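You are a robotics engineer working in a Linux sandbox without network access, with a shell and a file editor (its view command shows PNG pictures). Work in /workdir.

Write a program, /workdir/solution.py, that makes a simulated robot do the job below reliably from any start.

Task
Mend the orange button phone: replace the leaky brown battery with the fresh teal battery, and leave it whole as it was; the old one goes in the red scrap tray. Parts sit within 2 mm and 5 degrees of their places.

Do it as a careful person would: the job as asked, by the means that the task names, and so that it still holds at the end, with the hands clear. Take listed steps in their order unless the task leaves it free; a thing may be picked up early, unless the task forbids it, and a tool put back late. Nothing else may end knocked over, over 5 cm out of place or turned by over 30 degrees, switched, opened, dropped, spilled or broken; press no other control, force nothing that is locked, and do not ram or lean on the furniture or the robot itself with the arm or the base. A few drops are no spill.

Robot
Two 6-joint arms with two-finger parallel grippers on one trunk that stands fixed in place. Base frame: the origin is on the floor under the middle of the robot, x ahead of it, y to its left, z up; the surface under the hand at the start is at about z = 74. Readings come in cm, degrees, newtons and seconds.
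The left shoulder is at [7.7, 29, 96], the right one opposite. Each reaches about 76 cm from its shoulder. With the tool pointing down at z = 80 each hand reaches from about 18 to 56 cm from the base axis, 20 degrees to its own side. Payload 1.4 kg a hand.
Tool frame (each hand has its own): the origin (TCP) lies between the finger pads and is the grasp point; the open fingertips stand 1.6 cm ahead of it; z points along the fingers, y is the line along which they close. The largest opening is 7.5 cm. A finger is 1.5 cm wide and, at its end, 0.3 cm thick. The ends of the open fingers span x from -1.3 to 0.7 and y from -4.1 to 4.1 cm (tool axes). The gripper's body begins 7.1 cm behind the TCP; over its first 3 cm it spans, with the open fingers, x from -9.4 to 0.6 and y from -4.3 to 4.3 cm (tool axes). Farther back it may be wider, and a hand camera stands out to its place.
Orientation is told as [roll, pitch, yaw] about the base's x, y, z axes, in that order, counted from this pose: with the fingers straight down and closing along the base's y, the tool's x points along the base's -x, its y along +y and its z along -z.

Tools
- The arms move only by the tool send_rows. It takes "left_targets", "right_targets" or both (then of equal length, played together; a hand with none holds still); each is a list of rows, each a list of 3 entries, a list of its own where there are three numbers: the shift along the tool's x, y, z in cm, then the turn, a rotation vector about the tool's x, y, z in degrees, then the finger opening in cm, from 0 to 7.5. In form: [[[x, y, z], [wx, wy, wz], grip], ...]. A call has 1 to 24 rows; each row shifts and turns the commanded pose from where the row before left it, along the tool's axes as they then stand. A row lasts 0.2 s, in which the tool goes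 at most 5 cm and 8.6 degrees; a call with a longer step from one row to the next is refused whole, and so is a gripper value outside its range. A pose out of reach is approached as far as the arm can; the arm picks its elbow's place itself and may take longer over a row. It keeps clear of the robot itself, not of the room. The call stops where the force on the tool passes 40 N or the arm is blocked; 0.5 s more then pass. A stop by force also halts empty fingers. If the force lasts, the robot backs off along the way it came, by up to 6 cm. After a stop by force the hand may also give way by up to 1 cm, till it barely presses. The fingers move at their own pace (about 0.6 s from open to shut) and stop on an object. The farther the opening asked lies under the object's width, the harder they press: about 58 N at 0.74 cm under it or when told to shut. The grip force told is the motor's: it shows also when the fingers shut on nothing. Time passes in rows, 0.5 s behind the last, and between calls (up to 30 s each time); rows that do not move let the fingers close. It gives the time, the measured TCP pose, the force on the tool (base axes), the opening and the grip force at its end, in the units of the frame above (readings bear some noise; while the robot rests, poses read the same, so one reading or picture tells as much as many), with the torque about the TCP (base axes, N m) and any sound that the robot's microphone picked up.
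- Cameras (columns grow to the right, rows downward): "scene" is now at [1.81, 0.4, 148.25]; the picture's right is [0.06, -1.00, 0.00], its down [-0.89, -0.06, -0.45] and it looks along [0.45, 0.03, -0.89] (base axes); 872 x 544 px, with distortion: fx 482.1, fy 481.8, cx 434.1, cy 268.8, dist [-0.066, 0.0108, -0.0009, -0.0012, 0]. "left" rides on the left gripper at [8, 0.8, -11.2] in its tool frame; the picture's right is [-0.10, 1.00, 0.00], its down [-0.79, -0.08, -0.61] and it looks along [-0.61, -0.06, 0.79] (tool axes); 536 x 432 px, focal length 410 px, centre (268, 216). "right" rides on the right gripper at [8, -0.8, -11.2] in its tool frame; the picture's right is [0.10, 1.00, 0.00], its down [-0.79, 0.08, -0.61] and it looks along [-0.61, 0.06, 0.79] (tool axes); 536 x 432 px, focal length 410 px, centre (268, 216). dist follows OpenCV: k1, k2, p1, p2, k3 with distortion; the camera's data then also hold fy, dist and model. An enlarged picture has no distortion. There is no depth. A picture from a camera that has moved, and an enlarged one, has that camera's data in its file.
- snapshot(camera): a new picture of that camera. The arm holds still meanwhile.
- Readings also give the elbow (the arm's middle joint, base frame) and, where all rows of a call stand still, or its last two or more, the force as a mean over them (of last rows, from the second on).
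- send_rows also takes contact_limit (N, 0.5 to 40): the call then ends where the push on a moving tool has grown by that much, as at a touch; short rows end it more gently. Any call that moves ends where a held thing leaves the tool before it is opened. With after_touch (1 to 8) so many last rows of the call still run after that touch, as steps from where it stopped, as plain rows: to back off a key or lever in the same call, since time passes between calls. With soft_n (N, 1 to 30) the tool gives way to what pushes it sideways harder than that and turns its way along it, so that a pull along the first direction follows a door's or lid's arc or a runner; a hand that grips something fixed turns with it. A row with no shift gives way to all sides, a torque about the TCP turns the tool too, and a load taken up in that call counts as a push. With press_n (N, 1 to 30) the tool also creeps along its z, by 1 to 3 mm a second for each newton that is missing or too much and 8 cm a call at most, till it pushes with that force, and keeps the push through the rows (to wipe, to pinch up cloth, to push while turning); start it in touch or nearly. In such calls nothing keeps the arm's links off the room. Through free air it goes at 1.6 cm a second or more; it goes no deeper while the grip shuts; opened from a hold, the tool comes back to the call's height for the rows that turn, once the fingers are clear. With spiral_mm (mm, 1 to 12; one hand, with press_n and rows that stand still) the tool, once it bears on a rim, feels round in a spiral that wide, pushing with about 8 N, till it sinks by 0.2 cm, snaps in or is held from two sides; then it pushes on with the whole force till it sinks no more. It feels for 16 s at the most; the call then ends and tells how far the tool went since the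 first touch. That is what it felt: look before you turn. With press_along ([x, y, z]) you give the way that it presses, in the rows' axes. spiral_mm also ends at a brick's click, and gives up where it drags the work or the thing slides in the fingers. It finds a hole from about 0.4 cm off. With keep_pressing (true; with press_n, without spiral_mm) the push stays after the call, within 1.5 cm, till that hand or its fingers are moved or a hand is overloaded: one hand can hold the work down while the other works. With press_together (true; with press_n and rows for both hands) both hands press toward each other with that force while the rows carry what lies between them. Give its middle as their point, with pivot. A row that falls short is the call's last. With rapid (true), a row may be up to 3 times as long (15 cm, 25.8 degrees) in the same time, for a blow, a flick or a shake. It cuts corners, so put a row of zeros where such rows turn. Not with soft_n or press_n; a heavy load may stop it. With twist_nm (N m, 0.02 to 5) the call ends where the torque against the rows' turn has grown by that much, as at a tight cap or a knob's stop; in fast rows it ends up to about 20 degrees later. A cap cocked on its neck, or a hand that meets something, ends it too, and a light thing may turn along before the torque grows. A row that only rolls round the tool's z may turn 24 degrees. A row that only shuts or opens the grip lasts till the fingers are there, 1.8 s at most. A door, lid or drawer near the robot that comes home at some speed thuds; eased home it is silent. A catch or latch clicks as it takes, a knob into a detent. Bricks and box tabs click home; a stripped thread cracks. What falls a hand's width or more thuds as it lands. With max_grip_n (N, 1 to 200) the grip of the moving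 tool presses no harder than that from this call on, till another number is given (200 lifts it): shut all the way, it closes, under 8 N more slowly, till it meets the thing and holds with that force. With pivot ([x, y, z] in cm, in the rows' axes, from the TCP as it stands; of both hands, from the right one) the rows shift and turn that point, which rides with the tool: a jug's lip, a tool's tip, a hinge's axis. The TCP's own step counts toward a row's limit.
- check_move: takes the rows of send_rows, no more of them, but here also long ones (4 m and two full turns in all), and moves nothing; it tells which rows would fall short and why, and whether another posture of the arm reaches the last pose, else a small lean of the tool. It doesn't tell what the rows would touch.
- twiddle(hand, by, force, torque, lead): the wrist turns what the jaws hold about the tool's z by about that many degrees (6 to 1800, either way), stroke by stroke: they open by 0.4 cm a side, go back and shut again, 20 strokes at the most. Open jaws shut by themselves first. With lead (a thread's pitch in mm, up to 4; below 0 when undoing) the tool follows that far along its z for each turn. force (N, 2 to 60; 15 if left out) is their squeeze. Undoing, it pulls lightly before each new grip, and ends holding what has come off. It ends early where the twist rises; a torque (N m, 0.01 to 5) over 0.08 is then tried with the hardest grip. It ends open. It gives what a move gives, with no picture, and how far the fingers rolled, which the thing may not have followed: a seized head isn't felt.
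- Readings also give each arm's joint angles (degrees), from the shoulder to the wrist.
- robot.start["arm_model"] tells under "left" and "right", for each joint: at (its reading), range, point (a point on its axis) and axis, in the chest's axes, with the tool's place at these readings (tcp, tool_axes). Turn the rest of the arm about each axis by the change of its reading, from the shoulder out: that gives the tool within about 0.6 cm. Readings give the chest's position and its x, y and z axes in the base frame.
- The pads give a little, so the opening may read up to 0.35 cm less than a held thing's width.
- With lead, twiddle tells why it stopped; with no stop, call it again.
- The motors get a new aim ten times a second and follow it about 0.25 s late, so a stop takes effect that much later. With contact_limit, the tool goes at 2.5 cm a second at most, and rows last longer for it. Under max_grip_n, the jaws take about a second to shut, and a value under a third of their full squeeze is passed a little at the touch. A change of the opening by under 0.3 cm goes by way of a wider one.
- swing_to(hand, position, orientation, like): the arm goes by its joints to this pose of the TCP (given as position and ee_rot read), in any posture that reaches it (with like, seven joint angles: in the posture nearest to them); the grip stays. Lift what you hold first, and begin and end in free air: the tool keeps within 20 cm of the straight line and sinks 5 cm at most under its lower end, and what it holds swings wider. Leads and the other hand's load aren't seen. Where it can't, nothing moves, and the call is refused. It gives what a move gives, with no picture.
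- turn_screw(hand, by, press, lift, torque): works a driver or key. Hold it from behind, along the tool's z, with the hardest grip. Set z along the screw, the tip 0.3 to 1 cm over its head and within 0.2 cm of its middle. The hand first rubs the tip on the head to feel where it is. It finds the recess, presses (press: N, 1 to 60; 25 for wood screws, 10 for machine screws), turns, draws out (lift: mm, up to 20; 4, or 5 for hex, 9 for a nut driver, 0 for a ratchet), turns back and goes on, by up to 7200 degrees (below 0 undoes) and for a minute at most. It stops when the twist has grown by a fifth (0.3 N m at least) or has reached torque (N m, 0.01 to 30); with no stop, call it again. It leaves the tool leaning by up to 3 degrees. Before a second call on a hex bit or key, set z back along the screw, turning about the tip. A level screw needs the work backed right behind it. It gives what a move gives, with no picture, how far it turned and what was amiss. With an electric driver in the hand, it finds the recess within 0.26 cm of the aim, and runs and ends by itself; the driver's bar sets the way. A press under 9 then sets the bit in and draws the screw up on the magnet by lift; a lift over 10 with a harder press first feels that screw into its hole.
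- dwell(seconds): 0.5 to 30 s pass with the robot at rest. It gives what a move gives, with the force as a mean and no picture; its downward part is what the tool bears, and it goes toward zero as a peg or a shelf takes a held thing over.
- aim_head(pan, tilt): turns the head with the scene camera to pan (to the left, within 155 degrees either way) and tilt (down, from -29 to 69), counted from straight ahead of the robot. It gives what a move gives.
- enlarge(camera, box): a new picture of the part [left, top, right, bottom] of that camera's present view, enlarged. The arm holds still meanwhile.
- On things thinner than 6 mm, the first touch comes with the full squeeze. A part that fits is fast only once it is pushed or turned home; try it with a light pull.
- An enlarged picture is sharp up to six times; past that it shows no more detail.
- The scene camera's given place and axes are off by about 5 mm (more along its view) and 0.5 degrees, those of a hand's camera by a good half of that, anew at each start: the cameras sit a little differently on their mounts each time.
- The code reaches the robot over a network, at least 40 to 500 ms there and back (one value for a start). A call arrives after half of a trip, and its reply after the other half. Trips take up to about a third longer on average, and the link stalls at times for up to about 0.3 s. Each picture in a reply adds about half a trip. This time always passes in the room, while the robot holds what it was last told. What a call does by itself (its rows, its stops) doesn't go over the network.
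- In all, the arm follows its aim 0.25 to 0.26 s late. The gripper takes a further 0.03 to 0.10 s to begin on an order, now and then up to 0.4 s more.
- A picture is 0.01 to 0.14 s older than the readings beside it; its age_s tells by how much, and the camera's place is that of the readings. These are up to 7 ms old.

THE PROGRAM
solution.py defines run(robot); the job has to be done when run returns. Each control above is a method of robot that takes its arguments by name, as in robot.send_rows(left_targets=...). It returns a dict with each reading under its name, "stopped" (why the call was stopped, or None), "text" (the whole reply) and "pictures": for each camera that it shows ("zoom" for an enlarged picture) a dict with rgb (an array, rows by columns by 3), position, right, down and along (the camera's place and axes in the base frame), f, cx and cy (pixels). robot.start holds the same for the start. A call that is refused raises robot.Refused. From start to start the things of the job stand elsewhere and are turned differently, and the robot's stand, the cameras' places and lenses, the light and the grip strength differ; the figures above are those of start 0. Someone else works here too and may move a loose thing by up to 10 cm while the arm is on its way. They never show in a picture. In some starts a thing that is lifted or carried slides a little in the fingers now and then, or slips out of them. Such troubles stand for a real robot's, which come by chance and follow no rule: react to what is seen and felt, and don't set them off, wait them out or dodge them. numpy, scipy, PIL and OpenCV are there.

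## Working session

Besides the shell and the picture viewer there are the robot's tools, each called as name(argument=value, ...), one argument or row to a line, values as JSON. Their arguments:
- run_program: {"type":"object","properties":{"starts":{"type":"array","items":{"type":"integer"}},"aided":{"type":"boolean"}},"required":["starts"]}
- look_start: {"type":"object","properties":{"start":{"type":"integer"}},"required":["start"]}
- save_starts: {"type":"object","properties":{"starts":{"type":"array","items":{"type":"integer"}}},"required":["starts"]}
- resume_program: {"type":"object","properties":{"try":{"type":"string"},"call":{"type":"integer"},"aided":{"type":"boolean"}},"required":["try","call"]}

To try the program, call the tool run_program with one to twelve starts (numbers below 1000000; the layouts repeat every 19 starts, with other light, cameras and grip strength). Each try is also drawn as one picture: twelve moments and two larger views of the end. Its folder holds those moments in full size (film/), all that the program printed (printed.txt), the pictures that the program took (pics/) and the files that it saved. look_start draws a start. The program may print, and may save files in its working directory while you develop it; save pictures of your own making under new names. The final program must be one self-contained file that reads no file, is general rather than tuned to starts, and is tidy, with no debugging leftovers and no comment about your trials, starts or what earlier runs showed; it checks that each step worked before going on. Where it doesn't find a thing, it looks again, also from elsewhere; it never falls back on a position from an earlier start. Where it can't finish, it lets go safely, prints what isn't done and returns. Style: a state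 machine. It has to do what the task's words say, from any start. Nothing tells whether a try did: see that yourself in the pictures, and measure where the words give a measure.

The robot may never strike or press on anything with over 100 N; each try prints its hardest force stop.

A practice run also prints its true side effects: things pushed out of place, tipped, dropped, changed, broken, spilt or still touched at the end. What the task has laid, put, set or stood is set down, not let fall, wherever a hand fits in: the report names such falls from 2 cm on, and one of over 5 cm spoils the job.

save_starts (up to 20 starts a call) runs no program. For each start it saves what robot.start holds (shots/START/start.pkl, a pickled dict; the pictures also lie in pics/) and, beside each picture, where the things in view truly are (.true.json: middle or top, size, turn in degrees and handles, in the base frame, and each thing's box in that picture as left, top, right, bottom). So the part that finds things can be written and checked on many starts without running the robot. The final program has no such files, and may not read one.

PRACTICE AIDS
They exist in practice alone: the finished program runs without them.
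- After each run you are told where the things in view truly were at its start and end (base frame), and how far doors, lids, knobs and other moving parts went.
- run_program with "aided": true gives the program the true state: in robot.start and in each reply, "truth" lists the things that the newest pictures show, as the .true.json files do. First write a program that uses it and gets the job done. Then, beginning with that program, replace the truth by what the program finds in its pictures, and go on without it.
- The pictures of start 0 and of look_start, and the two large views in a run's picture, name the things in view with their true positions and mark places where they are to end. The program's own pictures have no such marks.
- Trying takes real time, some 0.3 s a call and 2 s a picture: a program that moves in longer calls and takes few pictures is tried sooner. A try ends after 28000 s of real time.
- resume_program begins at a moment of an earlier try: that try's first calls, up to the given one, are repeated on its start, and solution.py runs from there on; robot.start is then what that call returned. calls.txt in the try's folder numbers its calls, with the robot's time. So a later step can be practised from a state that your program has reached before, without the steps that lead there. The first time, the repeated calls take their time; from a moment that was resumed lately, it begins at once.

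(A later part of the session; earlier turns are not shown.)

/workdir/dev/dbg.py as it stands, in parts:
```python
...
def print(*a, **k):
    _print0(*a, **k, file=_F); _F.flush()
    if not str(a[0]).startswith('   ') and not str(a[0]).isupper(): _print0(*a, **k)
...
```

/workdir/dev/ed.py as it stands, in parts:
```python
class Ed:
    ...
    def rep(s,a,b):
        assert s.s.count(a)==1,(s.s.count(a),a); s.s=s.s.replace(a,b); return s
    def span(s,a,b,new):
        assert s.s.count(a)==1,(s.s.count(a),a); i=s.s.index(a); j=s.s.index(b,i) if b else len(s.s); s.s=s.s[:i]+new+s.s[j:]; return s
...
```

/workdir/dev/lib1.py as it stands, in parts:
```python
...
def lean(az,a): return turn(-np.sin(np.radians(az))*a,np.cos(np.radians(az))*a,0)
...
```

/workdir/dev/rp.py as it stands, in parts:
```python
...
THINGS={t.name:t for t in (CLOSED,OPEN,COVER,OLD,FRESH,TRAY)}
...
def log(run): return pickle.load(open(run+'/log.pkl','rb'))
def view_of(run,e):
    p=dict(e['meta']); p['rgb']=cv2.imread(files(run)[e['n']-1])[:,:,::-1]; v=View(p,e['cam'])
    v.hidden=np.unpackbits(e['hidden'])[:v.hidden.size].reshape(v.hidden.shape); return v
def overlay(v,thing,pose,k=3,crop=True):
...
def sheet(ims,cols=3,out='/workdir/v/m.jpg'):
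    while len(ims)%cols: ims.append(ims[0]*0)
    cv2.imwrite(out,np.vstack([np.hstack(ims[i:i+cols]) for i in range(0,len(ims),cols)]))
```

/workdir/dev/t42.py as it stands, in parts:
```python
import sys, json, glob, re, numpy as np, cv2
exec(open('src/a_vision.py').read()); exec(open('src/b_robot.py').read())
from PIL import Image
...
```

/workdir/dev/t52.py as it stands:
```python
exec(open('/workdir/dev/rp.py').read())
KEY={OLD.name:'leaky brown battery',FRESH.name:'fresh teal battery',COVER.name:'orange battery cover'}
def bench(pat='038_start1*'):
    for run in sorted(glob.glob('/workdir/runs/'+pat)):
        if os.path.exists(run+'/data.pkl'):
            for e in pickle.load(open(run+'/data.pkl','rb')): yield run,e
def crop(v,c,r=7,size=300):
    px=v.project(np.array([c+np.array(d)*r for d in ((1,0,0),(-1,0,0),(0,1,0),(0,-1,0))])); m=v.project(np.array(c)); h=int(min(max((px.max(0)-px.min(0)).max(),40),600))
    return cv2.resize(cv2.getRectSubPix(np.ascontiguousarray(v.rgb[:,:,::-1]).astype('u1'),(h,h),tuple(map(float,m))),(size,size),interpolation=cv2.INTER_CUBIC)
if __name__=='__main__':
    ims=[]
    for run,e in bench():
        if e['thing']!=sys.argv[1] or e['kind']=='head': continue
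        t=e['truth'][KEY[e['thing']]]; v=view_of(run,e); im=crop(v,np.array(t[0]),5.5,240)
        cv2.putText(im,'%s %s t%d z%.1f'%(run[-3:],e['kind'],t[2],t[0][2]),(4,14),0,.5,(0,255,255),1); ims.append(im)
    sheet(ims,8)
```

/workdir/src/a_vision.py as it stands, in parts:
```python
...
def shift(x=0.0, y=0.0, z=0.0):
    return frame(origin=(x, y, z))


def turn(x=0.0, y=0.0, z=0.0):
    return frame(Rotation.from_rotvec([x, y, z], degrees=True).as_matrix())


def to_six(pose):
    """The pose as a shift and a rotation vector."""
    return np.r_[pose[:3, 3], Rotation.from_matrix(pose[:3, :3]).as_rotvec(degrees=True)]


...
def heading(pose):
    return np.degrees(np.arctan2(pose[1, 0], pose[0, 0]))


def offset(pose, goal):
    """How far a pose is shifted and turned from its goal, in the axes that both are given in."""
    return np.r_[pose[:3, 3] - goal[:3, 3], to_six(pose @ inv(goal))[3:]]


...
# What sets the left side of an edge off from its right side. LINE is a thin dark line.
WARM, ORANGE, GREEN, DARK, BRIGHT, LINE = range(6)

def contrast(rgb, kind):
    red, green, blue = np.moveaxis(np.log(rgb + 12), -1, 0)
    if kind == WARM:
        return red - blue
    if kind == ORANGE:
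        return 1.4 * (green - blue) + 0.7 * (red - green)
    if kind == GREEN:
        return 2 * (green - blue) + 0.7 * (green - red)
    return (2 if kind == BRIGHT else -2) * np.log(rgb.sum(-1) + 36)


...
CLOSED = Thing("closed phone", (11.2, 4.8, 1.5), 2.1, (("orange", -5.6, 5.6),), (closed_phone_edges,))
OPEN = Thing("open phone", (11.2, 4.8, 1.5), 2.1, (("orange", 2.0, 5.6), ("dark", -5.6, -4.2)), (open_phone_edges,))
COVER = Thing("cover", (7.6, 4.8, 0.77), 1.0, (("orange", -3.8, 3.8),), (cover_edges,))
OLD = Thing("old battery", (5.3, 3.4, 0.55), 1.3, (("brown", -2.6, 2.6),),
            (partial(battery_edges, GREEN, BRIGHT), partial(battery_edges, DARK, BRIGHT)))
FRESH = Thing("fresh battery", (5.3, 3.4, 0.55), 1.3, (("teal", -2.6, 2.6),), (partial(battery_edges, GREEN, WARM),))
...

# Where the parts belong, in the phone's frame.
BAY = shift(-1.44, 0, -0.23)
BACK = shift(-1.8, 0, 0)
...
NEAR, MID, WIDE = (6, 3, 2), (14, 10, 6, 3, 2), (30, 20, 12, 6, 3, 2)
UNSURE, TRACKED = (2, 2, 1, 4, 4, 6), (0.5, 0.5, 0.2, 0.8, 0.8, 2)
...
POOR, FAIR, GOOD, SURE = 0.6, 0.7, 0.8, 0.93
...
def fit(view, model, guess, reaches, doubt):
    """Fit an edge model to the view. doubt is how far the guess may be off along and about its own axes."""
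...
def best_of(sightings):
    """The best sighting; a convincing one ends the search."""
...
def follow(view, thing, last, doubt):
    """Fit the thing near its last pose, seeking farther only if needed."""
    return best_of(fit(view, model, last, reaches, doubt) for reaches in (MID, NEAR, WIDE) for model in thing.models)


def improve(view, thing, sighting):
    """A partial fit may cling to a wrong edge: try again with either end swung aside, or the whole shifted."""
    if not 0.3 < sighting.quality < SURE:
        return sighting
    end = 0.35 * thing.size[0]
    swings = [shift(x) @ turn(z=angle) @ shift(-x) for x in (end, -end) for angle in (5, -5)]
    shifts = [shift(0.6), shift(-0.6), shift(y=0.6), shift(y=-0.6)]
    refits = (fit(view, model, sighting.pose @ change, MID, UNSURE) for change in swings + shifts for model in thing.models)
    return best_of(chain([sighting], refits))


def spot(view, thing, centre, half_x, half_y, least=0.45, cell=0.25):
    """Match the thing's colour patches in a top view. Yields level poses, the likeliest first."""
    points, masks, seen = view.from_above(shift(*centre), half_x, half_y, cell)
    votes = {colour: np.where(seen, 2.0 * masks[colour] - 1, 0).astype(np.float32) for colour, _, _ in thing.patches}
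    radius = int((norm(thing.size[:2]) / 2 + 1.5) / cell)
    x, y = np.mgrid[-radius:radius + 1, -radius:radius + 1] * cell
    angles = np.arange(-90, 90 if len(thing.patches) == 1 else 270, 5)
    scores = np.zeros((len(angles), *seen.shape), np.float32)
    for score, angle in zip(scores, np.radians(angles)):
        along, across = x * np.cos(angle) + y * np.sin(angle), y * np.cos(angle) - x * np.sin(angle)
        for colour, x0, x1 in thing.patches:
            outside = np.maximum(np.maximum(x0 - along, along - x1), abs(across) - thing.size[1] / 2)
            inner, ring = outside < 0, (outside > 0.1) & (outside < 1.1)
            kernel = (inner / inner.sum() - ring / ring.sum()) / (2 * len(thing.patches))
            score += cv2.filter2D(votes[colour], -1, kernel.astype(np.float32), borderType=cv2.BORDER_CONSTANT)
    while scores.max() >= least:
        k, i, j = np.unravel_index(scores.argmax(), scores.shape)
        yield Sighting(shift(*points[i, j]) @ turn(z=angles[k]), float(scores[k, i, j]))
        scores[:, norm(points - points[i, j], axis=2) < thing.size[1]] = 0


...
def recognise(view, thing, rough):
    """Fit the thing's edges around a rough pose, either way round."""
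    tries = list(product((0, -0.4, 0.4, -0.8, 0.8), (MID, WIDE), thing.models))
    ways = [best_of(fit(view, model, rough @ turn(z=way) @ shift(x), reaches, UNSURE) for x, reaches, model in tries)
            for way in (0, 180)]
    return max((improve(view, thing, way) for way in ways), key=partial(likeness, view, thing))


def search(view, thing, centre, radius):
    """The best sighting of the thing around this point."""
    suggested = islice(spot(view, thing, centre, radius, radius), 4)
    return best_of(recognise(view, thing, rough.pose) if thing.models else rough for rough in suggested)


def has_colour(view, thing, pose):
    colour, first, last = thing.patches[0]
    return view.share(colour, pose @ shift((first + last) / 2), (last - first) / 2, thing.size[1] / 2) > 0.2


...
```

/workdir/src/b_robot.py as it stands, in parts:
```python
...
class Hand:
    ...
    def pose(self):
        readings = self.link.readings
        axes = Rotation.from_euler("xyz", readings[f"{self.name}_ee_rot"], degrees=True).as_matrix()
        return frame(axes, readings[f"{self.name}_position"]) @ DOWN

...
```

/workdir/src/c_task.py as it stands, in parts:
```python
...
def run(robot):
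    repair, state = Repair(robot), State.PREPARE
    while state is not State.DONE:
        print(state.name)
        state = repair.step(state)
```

```bash
cd /workdir; python3 - <<'E'
import sys; sys.path.insert(0,'dev'); from ed import Ed
with Ed('src/a_vision.py') as e:
    e.rep("WARM, ORANGE, GREEN, DARK, BRIGHT, LINE = range(6)","WARM, BROWN, ORANGE, GREEN, DARK, BRIGHT, LINE = range(7)")
    e.rep("""    if kind == WARM:
        return red - blue
""","""    if kind in (WARM, BROWN):
        return (1 if kind == WARM else 2) * (red - blue)
""")
    e.rep("partial(battery_edges, DARK, BRIGHT)","partial(battery_edges, BROWN, BRIGHT)")
    e.rep("""def offset(pose, goal):""","""def lean(pose):
    return np.degrees(np.arccos(min(pose[2, 2], 1)))


def offset(pose, goal):""")
    e.span("def improve(view, thing, sighting):","def spot(",'''def improve(view, thing, sighting):
    """A partial fit may cling to a wrong edge: try it with either end swung aside, shifted, or leaning on something."""
    def refit(changes):
        return best_of(fit(view, model, sighting.pose @ change, MID, UNSURE) for change in changes for model in thing.models)

    end = 0.35 * thing.size[0]
    swings = [shift(x) @ turn(z=angle) @ shift(-x) for x in (end, -end) for angle in (5, -5)]
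    shifts = [shift(0.6), shift(-0.6), shift(y=0.6), shift(y=-0.6)]
    leans = [turn(x, y) for x, y in product((0, 11, -11, 22, -22), (0, 12, -12))]
    for changes, gain in [(swings + shifts, 0)] + [(leans, 0.04)] * (2 if thing in PARTS else 0):
        if 0.3 < sighting.quality < SURE and (other := refit(changes)).quality > sighting.quality + gain:
            sighting = other
    return sighting


''')
    e.rep("""
# Where the parts belong""","""PARTS = (OLD, FRESH, COVER)

# Where the parts belong""")
    e.rep('''def search(view, thing, centre, radius):
    """The best sighting of the thing around this point."""
    suggested = islice(spot(view, thing, centre, radius, radius), 4)
    return best_of(recognise(view, thing, rough.pose) if thing.models else rough for rough in suggested)
''','''def search(view, thing, centre, radius, most=4):
    """Yields sightings of the thing around this point."""
    for rough in islice(spot(view, thing, centre, radius, radius), most):
        yield recognise(view, thing, rough.pose) if thing.models else rough
''')
E
grep -n "search(" src/*.py; cat dev/ed.py
sed -i 's/best_of(\[near,search(v,th,e\[.guess.\]\[:3,3\],14)\])/best_of(chain([near],search(v,th,e["guess"][:3,3],14)))/; s/s=recognise(v,th,r if r is not None else e\[.guess.\])/s=best_of(chain([recognise(v,th,r)],search(v,th,r[:3,3],8,1)))/' dev/t53.py; python3 dev/t53.py
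```

```text
src/a_vision.py:442:def search(view, thing, centre, radius, most=4):
src/b_robot.py:302:        found = near if near.quality > SURE else best_of([near, search(view, thing, guess[:3, 3], 14)])
src/c_task.py:135:                seen = search(view, thing, (36, y * hand.side, TABLE + thing.top), 20)
class Ed:
    def __init__(s,p): s.p='/workdir/'+p; s.s=open(s.p).read()
    def rep(s,a,b):
        assert s.s.count(a)==1,(s.s.count(a),a); s.s=s.s.replace(a,b); return s
    def span(s,a,b,new):
        assert s.s.count(a)==1,(s.s.count(a),a); i=s.s.index(a); j=s.s.index(b,i) if b else len(s.s); s.s=s.s[:i]+new+s.s[j:]; return s
    def __enter__(s): return s
    def __exit__(s,t,*a):
        if t is None: open(s.p,'w').write(s.s)

117 old   t 0 | spot  0 q0.75 dy   3 | close q1.00 t 1 dy   0 dz-1.7 5s | hand q1.00 t 3 dy  -1 dz 0.4 0s | hand q0.94 t 3 dy  -1 dz 0.3 0s | 
117 fresh t24 | spot  0 q0.85 dy -11 | close q0.96 t25 dy  -2 dz-1.4 3s | hand q0.93 t27 dy  -4 dz-0.1 1s | hand q0.95 t28 dy  -4 dz-0.2 1s | 
117 cover t16 | spot  0 q0.90 dy  -1 | close q0.95 t16 dy  -0 dz-1.9 2s | hand q0.95 t 9 dy  -2 dz-0.2 0s | hand q0.91 t11 dy  -1 dz-0.1 8s | 
118 old   t 0 | spot  2 q0.63 dy -24 | close q1.00 t 1 dy   0 dz 0.1 4s | hand q0.97 t 2 dy  -3 dz-0.2 0s | hand q0.99 t 2 dy  -3 dz-0.1 0s | 
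118 fresh t17 | spot  0 q0.93 dy   0 | close q0.97 t15 dy   1 dz-0.6 2s | hand q0.98 t19 dy   5 dz-0.2 0s | hand q0.97 t19 dy   5 dz-0.2 0s | 
118 cover t 7 | spot  0 q0.92 dy   1 | close q0.99 t 7 dy   1 dz-0.2 2s | hand q0.98 t 8 dy  -2 dz 0.2 0s | hand q0.99 t 8 dy  -2 dz 0.2 0s | 
119 old   t 0 | spot  0 q0.70 dy  -1 | close q0.95 t 1 dy  -0 dz-0.8 4s | hand q1.00 t 2 dy   1 dz-0.7 0s | hand q0.99 t 2 dy   1 dz-0.7 0s | 
119 fresh t10 | spot  0 q0.89 dy   1 | close q0.99 t 9 dy   1 dz-0.6 2s | hand q1.00 t10 dy   1 dz-0.3 0s | hand q1.00 t10 dy   1 dz-0.2 0s | 
119 cover t16 | spot  0 q0.84 dy   1 | close q0.95 t16 dy   0 dz 0.1 3s | hand q0.96 t16 dy   1 dz-0.1 1s | hand q0.91 t17 dy   1 dz-0.1 6s | 
120 old   t 0 | spot  1 q0.61 dy  68 | close q0.97 t 2 dy  -0 dz 0.2 5s | hand q0.98 t 1 dy  -1 dz-0.1 0s | hand q0.95 t 1 dy  -1 dz-0.1 0s | 
120 fresh t 5 | spot  0 q0.90 dy  -2 | close q0.93 t 4 dy  -1 dz-1.4 2s | hand q0.99 t 5 dy  -1 dz-0.1 0s | hand q0.99 t 5 dy  -1 dz-0.2 0s | 
120 cover t17 | spot  0 q0.81 dy   4 | close q1.00 t17 dy   1 dz-1.0 2s | hand q0.95 t16 dy   1 dz-0.3 0s | hand q0.99 t18 dy   1 dz-0.2 0s | 
121 old   t 0 | spot  0 q0.70 dy  -7 | close q0.97 t 2 dy  -0 dz-0.5 4s | hand q0.99 t 1 dy   3 dz-0.5 0s | hand q1.00 t 2 dy   3 dz-0.3 3s | 
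121 fresh t 0 | spot  0 q0.88 dy   0 | close q1.00 t 1 dy   0 dz-0.9 2s | hand q1.00 t 2 dy  -0 dz-0.1 0s | hand q1.00 t 1 dy  -1 dz-0.0 0s | 
121 cover t11 | spot  0 q0.92 dy   1 | close q0.98 t11 dy  -1 dz-0.6 2s | hand q0.97 t11 dy  -1 dz 0.2 0s | hand q0.99 t11 dy  -1 dz 0.2 0s | 
122 old   t 0 | spot  0 q0.77 dy  -3 | close q0.95 t 1 dy  -0 dz-0.7 4s | hand q0.95 t 1 dy   2 dz-0.2 0s | hand q0.99 t 2 dy   2 dz-0.3 0s | 
123 old   t 0 | spot  2 q0.54 dy  77 | close q0.94 t 2 dy  -0 dz 0.5 9s | hand q0.99 t 3 dy  -2 dz-0.3 0s | hand q0.98 t 3 dy  -2 dz-0.3 0s | 
123 fresh t 6 | spot  0 q0.93 dy  -1 | close q0.97 t 6 dy   0 dz 0.6 3s | hand q1.00 t 9 dy  -4 dz-0.4 0s | hand q0.98 t 9 dy  -4 dz-0.4 0s | 
123 cover t16 | spot  0 q0.92 dy   3 | close q0.92 t16 dy   1 dz 0.9 7s | hand q0.93 t13 dy  -1 dz-0.2 0s | hand q0.93 t12 dy  -1 dz-0.1 0s | 
124 old   t 0 | spot  0 q0.65 dy  -4 | close q1.00 t 1 dy   0 dz 0.6 3s | hand q0.97 t 2 dy  -1 dz 0.0 0s | hand q0.94 t 1 dy  -1 dz 0.0 0s | 
124 fresh t 0 | spot  0 q0.91 dy  -4 | close q1.00 t 2 dy   0 dz 0.2 2s | hand q1.00 t 1 dy  -1 dz-0.4 0s | hand q0.95 t 1 dy  -1 dz-0.5 2s | 
124 cover t11 | spot  0 q0.78 dy   3 | close q0.95 t11 dy   1 dz 0.6 2s | hand q0.97 t11 dy  -1 dz-0.1 0s | hand q0.93 t11 dy  -1 dz-0.1 0s | 
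125 old   t 0 | spot  0 q0.65 dy   4 | close q0.96 t 1 dy   0 dz 0.2 3s | hand q0.93 t 1 dy  -2 dz-0.0 7s | hand q1.00 t 1 dy  -3 dz 0.1 3s | 
125 fresh t 5 | spot  0 q0.91 dy  -4 | close q0.98 t 5 dy   0 dz-0.9 2s | hand q1.00 t 5 dy  -3 dz 0.0 0s | hand q0.99 t 5 dy  -3 dz 0.0 0s | 
125 cover t24 | spot  0 q0.77 dy  -3 | close q0.98 t24 dy  -0 dz-1.2 3s | hand q0.94 t26 dy  -3 dz-0.3 1s | hand q0.90 t26 dy  -3 dz-0.2 6s | 
```

View /workdir/v/m.jpg

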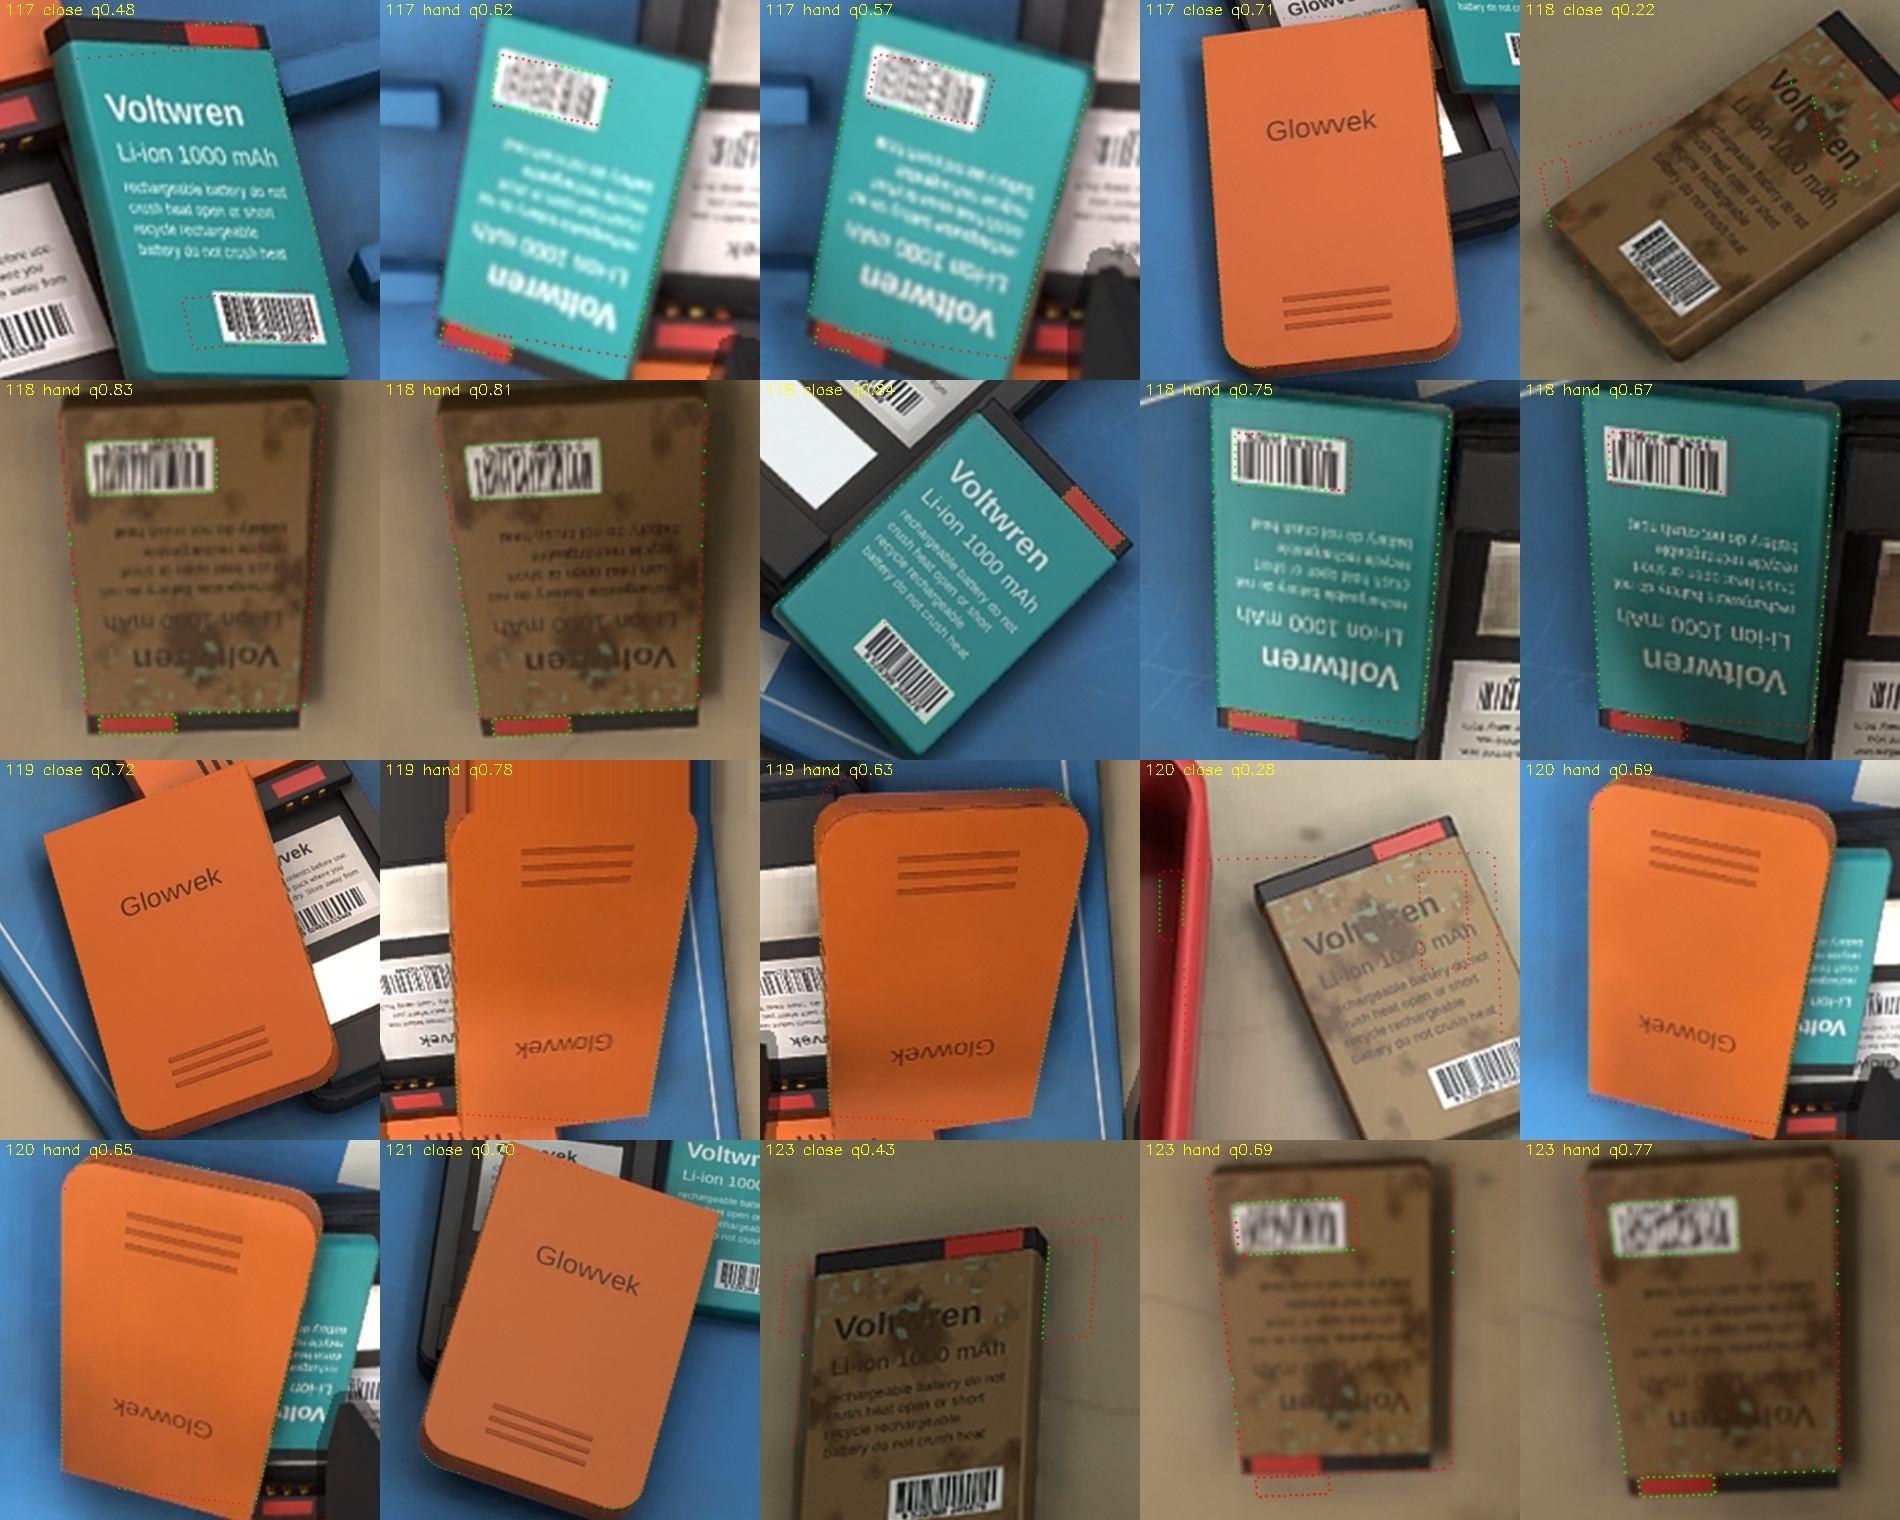

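```bash
cd /workdir; cat > dev/t56.py <<'E'
__name__='x'; exec(open('/workdir/dev/t52.py').read())
KEY[CLOSED.name]=KEY[OPEN.name]='orange button phone'
import time
from multiprocessing import Pool
def job(run):
    out=[]
    for e in log(run):
        th=THINGS[e['thing']]
        if th not in PARTS: continue
        head=e['meta']['f']>1000
        if not (e['kind']=='recognise' and head or e['kind']=='follow' and e['doubt']==UNSURE): continue
        t=e['truth'].get(KEY[th.name]); v=view_of(run,e)
        if head: s=best_of(chain([recognise(v,th,e['guess'])],search(v,th,e['guess'][:3,3],8,1)))
        else: s=improve(v,th,follow(v,th,e['guess'],UNSURE))
        if s.pose is None: continue
        true=t is not None and norm(s.pose[:2,3]-t[0][:2])<3.5
        out.append((run[-12:],e['n'],th.name,'head' if head else 'hand',bool(true),round(e['q'],2),round(s.quality,2),round(lean(s.pose)),t[2] if t else None,round((heading(s.pose)-t[1]+180)%360-180) if t else None,round(s.pose[2,3]-e['guess'][2,3],1),bool(has_colour(v,th,s.pose))))
    return out
runs=sorted(r for p in sys.argv[1:] for r in glob.glob('/workdir/runs/'+p+'*') if os.path.exists(r+'/log.pkl'))
with Pool(2) as p: res=sum(p.map(job,runs,1),[])
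pickle.dump(res,open('/tmp/res.pkl','wb'))
print(len(res))
for r in res:
    if (not r[4] and r[6]>.55) or r[4] and (r[6]<.85 or abs(r[7]-r[8])>5 or abs(r[9])>10): print(r)
E
export OMP_NUM_THREADS=1 OPENBLAS_NUM_THREADS=1; time python3 dev/t56.py 033 034 036 | sed 's/np.float64//g'
```

```text
Traceback (most recent call last):
  File "/workdir/dev/t56.py", line 20, in <module>
    with Pool(2) as p: res=sum(p.map(job,runs,1),[])
                               ~~~~~^^^^^^^^^^^^
_pickle.PicklingError: Can't pickle <function job at 0x7f7e0c4272e0>: import of module 'x' failed

real	0m1.377s
user	0m1.172s
sys	0m0.152s
```

```bash
cd /workdir; sed -i "2i __name__='__main__'" dev/t56.py; export OMP_NUM_THREADS=1 OPENBLAS_NUM_THREADS=1; time python3 dev/t56.py 033 034 036 | sed 's/np.float64//g'
```

```text
Still running in the background as job /tmp/bash_jobs.1000/a69b2757bf9c (pid 7323).
```

```bash
cat /tmp/bash_jobs.1000/a69b2757bf9c/stdout /tmp/bash_jobs.1000/a69b2757bf9c/stderr | cut -c1-120 | head -120
```

```text
473
('/033_start53', 24, 'old battery', 'hand', True, (0.66), (0.66), 1, 0, 5, (0.2), True)
('034_start101', 58, 'cover', 'head', True, (0.96), (0.96), 7, 0, 1, (-1.6), True)
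('034_start104', 94, 'cover', 'head', True, (0.95), (0.95), 8, 0, 1, (-1.7), True)
('034_start105', 59, 'cover', 'head', True, (0.94), (0.94), 7, 0, 1, (-2.7), True)
('034_start105', 69, 'cover', 'head', True, (0.87), (0.98), 7, 0, 1, (-2.4), True)
('034_start105', 75, 'cover', 'head', True, (0.87), (0.98), 7, 0, 1, (-2.4), True)
('034_start105', 81, 'cover', 'head', True, (0.87), (0.98), 7, 0, 1, (-2.4), True)
('034_start105', 87, 'cover', 'head', True, (0.87), (0.98), 7, 0, 1, (-2.4), True)
('034_start105', 93, 'cover', 'head', True, (0.87), (0.98), 7, 0, 1, (-2.4), True)
('034_start105', 99, 'cover', 'head', True, (0.87), (0.98), 7, 0, 1, (-2.4), True)
('034_start106', 42, 'old battery', 'hand', True, (0.29), (0.25), 1, 5, -1, (0.6), True)
('034_start107', 105, 'cover', 'hand', True, (0.18), (0.18), 0, 0, 0, (-0.1), True)
('/034_start43', 33, 'old battery', 'hand', True, (0.2), (0.23), 4, 0, 2, (0.7), False)
('/034_start43', 65, 'cover', 'hand', True, (0.23), (0.23), 0, 0, 1, (-0.2), True)
('036_start111', 26, 'cover', 'head', False, (0.55), (0.81), 24, 16, 10, (-1.3), True)
('036_start111', 29, 'cover', 'head', False, (0.55), (0.77), 28, 16, 9, (-1.7), True)
('036_start111', 32, 'cover', 'hand', True, (0.83), (0.99), 10, 16, -1, (1.2), True)
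('036_start111', 41, 'cover', 'head', True, (0.95), (0.95), 5, 174, -180, (-1.9), True)
('036_start111', 42, 'cover', 'hand', True, (0.86), (0.97), 8, 174, -179, (-0.5), True)
('036_start111', 51, 'cover', 'head', True, (0.97), (0.97), 2, 180, -180, (-2.0), True)
('036_start111', 52, 'cover', 'hand', True, (0.92), (0.92), 6, 180, -178, (-1.1), True)
('036_start111', 53, 'cover', 'hand', True, (0.69), (0.75), 11, 180, -178, (1.0), True)
('036_start111', 60, 'cover', 'head', True, (0.97), (0.97), 2, 180, -180, (-2.0), True)
('036_start111', 61, 'cover', 'hand', True, (0.8), (0.84), 7, 180, -179, (-0.9), True)
('036_start111', 71, 'cover', 'head', True, (0.96), (0.96), 2, 180, -180, (-2.0), True)
('036_start111', 72, 'cover', 'hand', True, (0.84), (0.88), 8, 180, -180, (-1.0), True)
('036_start111', 73, 'cover', 'hand', True, (0.66), (0.84), 11, 180, -179, (0.9), True)
('036_start111', 107, 'old battery', 'hand', True, (0.31), (0.25), 1, 0, -2, (0.1), False)
('036_start111', 153, 'fresh battery', 'head', True, (0.19), (0.23), 0, 30, 0, (-0.0), True)
('036_start111', 168, 'fresh battery', 'head', True, (0.21), (0.23), 0, 30, 0, (-0.0), True)
('036_start111', 183, 'fresh battery', 'head', True, (0.24), (0.24), 0, 30, 0, (-0.0), True)
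('036_start111', 198, 'fresh battery', 'head', True, (0.23), (0.25), 0, 30, 0, (-0.1), True)
('036_start111', 213, 'fresh battery', 'head', True, (0.21), (0.24), 0, 30, 0, (-0.1), True)
('036_start111', 228, 'fresh battery', 'head', True, (0.24), (0.26), 1, 30, 0, (0.1), True)
('036_start111', 243, 'fresh battery', 'head', True, (0.22), (0.23), 1, 30, -2, (-0.4), True)
('036_start111', 258, 'fresh battery', 'head', True, (0.23), (0.23), 1, 30, -2, (-0.4), True)
('036_start111', 273, 'fresh battery', 'head', True, (0.21), (0.24), 1, 30, -2, (-0.3), True)
('036_start111', 288, 'fresh battery', 'head', True, (0.24), (0.24), 0, 30, 0, (-0.0), True)
('036_start115', 62, 'old battery', 'head', False, (0.61), (0.56), 15, 0, 4, (0.2), False)
('036_start115', 92, 'old battery', 'head', False, (0.66), (0.56), 15, 0, 3, (0.2), False)
('036_start115', 142, 'old battery', 'head', False, (0.6), (0.57), 10, 0, 9, (-0.0), False)
('036_start115', 212, 'old battery', 'head', False, (0.61), (0.56), 15, 0, 4, (0.2), False)
('036_start115', 260, 'old battery', 'head', False, (0.6), (0.57), 18, 0, 3, (0.2), False)
('036_start115', 299, 'old battery', 'head', False, (0.6), (0.57), 10, 0, 9, (-0.1), False)
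('036_start115', 379, 'old battery', 'head', False, (0.61), (0.56), 8, 0, 5, (1.5), False)
('036_start115', 389, 'old battery', 'head', False, (0.61), (0.57), 6, 0, 5, (1.9), False)
('036_start115', 429, 'old battery', 'head', False, (0.61), (0.66), 6, 0, 8, (-1.4), False)

real	16m53.173s
user	19m25.992s
sys	0m13.148s
```

```bash
cd /workdir; cat > dev/t57.py <<'E'
exec(open('/workdir/dev/rp.py').read())
ims=[]
for a in sys.argv[1:]:
    r,n,name=a.split(':'); run='/workdir/runs/'+r
    e=[e for e in log(run) if e['n']==int(n) and e['thing'].startswith(name)][0]; v=view_of(run,e); th=THINGS[e['thing']]
    s=best_of(chain([recognise(v,th,e['guess'])],search(v,th,e['guess'][:3,3],8,1)))
    print(a,s.quality,lean(s.pose),to_six(e['guess']))
    ims.append(cv2.resize(overlay(v,th,s.pose,1,False),(640,400)))
sheet(ims,2)
E
python3 dev/t57.py 036_start111:26:cover 036_start111:153:fresh 036_start111:41:cover 036_start115:62:old
```

```text
036_start111:26:cover 0.813953488372093 24.446877958122297 [ 67.25 -23.25  75.     0.     0.   -10.  ]
036_start111:153:fresh 0.23376623376623376 0.1610703746917784 [ 39.5 -13.   75.3   0.    0.  -30. ]
036_start111:41:cover 0.9476744186046512 5.213061018358184 [ 39.75   4.    75.     0.     0.   -25.  ]
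036_start115:62:old 0.5573770491803278 15.45975913113639 [ 34.77  -2.68  75.87   0.     0.   -37.5 ]
```

View /workdir/v/m.jpg

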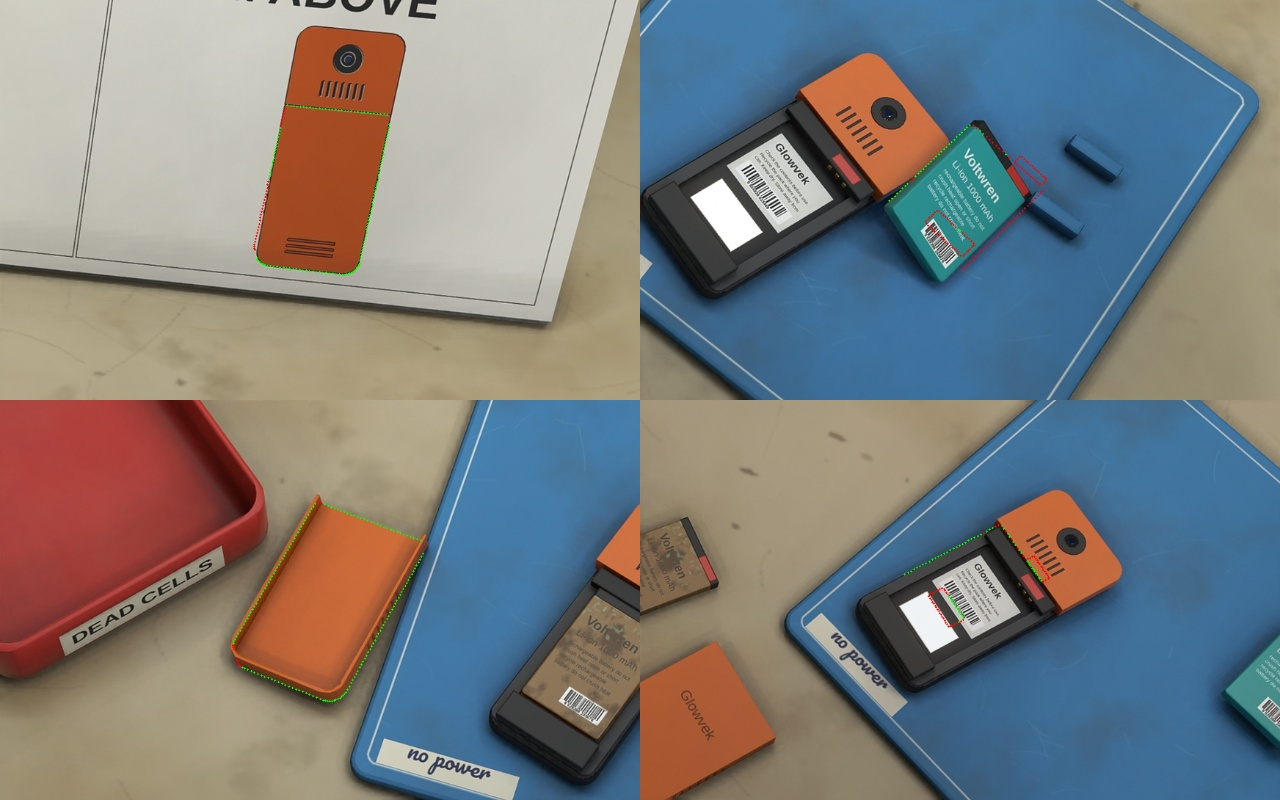

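```bash
cd /workdir; python3 - <<'E'
import sys; sys.path.insert(0,'dev'); from ed import Ed
with Ed('src/a_vision.py') as e:
    e.span("def improve(view, thing, sighting):","def spot(",'''def improve(view, thing, sighting):
    """A partial fit may cling to a wrong edge: try it with either end swung aside, shifted, or leaning on something."""
    end = 0.35 * thing.size[0]
    swings = [shift(x) @ turn(z=angle) @ shift(-x) for x in (end, -end) for angle in (5, -5)]
    shifts = [shift(0.6), shift(-0.6), shift(y=0.6), shift(y=-0.6)]
    leans = [turn(x, y) for x, y in product((0, 12, -12, 26, -26), (0, 12, -12))]
    rounds = [(swings + shifts, MID, 0), (leans, WIDE, 0.04), (leans[:9], MID, 0.04)]
    for changes, reaches, gain in rounds if thing in PARTS else rounds[:1]:
        if 0.15 < sighting.quality < SURE:
            other = best_of(fit(view, model, sighting.pose @ change, reaches, UNSURE)
                            for change in changes for model in thing.models)
            sighting = other if other.quality > sighting.quality + gain else sighting
    return sighting


''')
E
python3 dev/t57.py 036_start111:153:fresh 036_start111:168:fresh 036_start111:183:fresh 036_start111:243:fresh;  python3 dev/t53.py fresh cover
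```

```text
036_start111:153:fresh 0.9426229508196722 30.60714171409337 [ 39.5 -13.   75.3   0.    0.  -30. ]
036_start111:168:fresh 0.9426229508196722 30.646588385802335 [ 39.5 -13.   75.3   0.    0.  -30. ]
036_start111:183:fresh 0.9426229508196722 30.40078459008843 [ 39.25 -13.    75.3    0.     0.   -30.  ]
036_start111:243:fresh 0.9426229508196722 30.49449963603369 [ 39.5 -13.   75.3   0.    0.  -30. ]

117 fresh t24 | spot  0 q0.85 dy -11 | close q0.98 t25 dy  -2 dz-1.5 2s | hand q0.93 t28 dy  -4 dz-0.1 2s | hand q0.95 t28 dy  -4 dz-0.2 0s | 
117 cover t16 | spot  0 q0.90 dy  -1 | close q0.95 t16 dy  -0 dz-1.9 2s | hand q0.95 t 9 dy  -2 dz-0.2 0s | hand q0.91 t12 dy  -2 dz-0.1 6s | 
118 fresh t17 | spot  0 q0.93 dy   0 | close q0.97 t15 dy   1 dz-0.6 1s | hand q0.98 t19 dy   5 dz-0.2 0s | hand q0.97 t19 dy   5 dz-0.2 0s | 
118 cover t 7 | spot  0 q0.92 dy   1 | close q0.99 t 7 dy   1 dz-0.2 2s | hand q0.98 t 8 dy  -2 dz 0.2 0s | hand q0.99 t 8 dy  -2 dz 0.2 0s | 
119 fresh t10 | spot  0 q0.89 dy   1 | close q0.99 t 9 dy   1 dz-0.6 2s | hand q1.00 t10 dy   1 dz-0.3 0s | hand q1.00 t10 dy   1 dz-0.2 0s | 
119 cover t16 | spot  0 q0.84 dy   1 | close q0.95 t16 dy   0 dz 0.1 3s | hand q0.97 t16 dy   1 dz-0.1 1s | hand q0.90 t16 dy   1 dz-0.1 7s | 
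120 fresh t 5 | spot  0 q0.90 dy  -2 | close q0.93 t 4 dy  -1 dz-1.4 2s | hand q0.99 t 5 dy  -1 dz-0.1 0s | hand q0.99 t 5 dy  -1 dz-0.2 0s | 
120 cover t17 | spot  0 q0.81 dy   4 | close q1.00 t17 dy   1 dz-1.0 2s | hand q0.95 t16 dy   1 dz-0.3 0s | hand q0.99 t18 dy   1 dz-0.2 1s | 
121 fresh t 0 | spot  0 q0.88 dy   0 | close q1.00 t 1 dy   0 dz-0.9 1s | hand q1.00 t 2 dy  -0 dz-0.1 0s | hand q1.00 t 1 dy  -1 dz-0.0 0s | 
121 cover t11 | spot  0 q0.92 dy   1 | close q0.97 t11 dy  -1 dz-0.6 3s | hand q0.97 t11 dy  -1 dz 0.2 0s | hand q0.99 t11 dy  -1 dz 0.2 0s | 
123 fresh t 6 | spot  0 q0.93 dy  -1 | close q0.96 t 6 dy   0 dz 0.6 2s | hand q1.00 t 9 dy  -4 dz-0.4 0s | hand q0.98 t 9 dy  -4 dz-0.4 0s | 
123 cover t16 | spot  0 q0.92 dy   3 | close q0.93 t17 dy   1 dz 0.8 2s | hand q0.93 t13 dy  -1 dz-0.2 0s | hand q0.93 t12 dy  -1 dz-0.1 0s | 
124 fresh t 0 | spot  0 q0.91 dy  -4 | close q1.00 t 2 dy   0 dz 0.2 1s | hand q1.00 t 1 dy  -1 dz-0.4 0s | hand q0.95 t 1 dy  -1 dz-0.5 2s | 
124 cover t11 | spot  0 q0.78 dy   3 | close q0.95 t11 dy   1 dz 0.6 2s | hand q0.97 t11 dy  -1 dz-0.1 0s | hand q0.93 t11 dy  -1 dz-0.1 0s | 
125 fresh t 5 | spot  0 q0.91 dy  -4 | close q0.98 t 5 dy   0 dz-0.9 1s | hand q1.00 t 5 dy  -3 dz 0.0 0s | hand q0.99 t 5 dy  -3 dz 0.0 0s | 
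125 cover t24 | spot  0 q0.77 dy  -3 | close q0.98 t24 dy  -0 dz-1.1 2s | hand q0.93 t26 dy  -3 dz-0.2 1s | hand q0.91 t27 dy  -3 dz-0.2 5s | 
```

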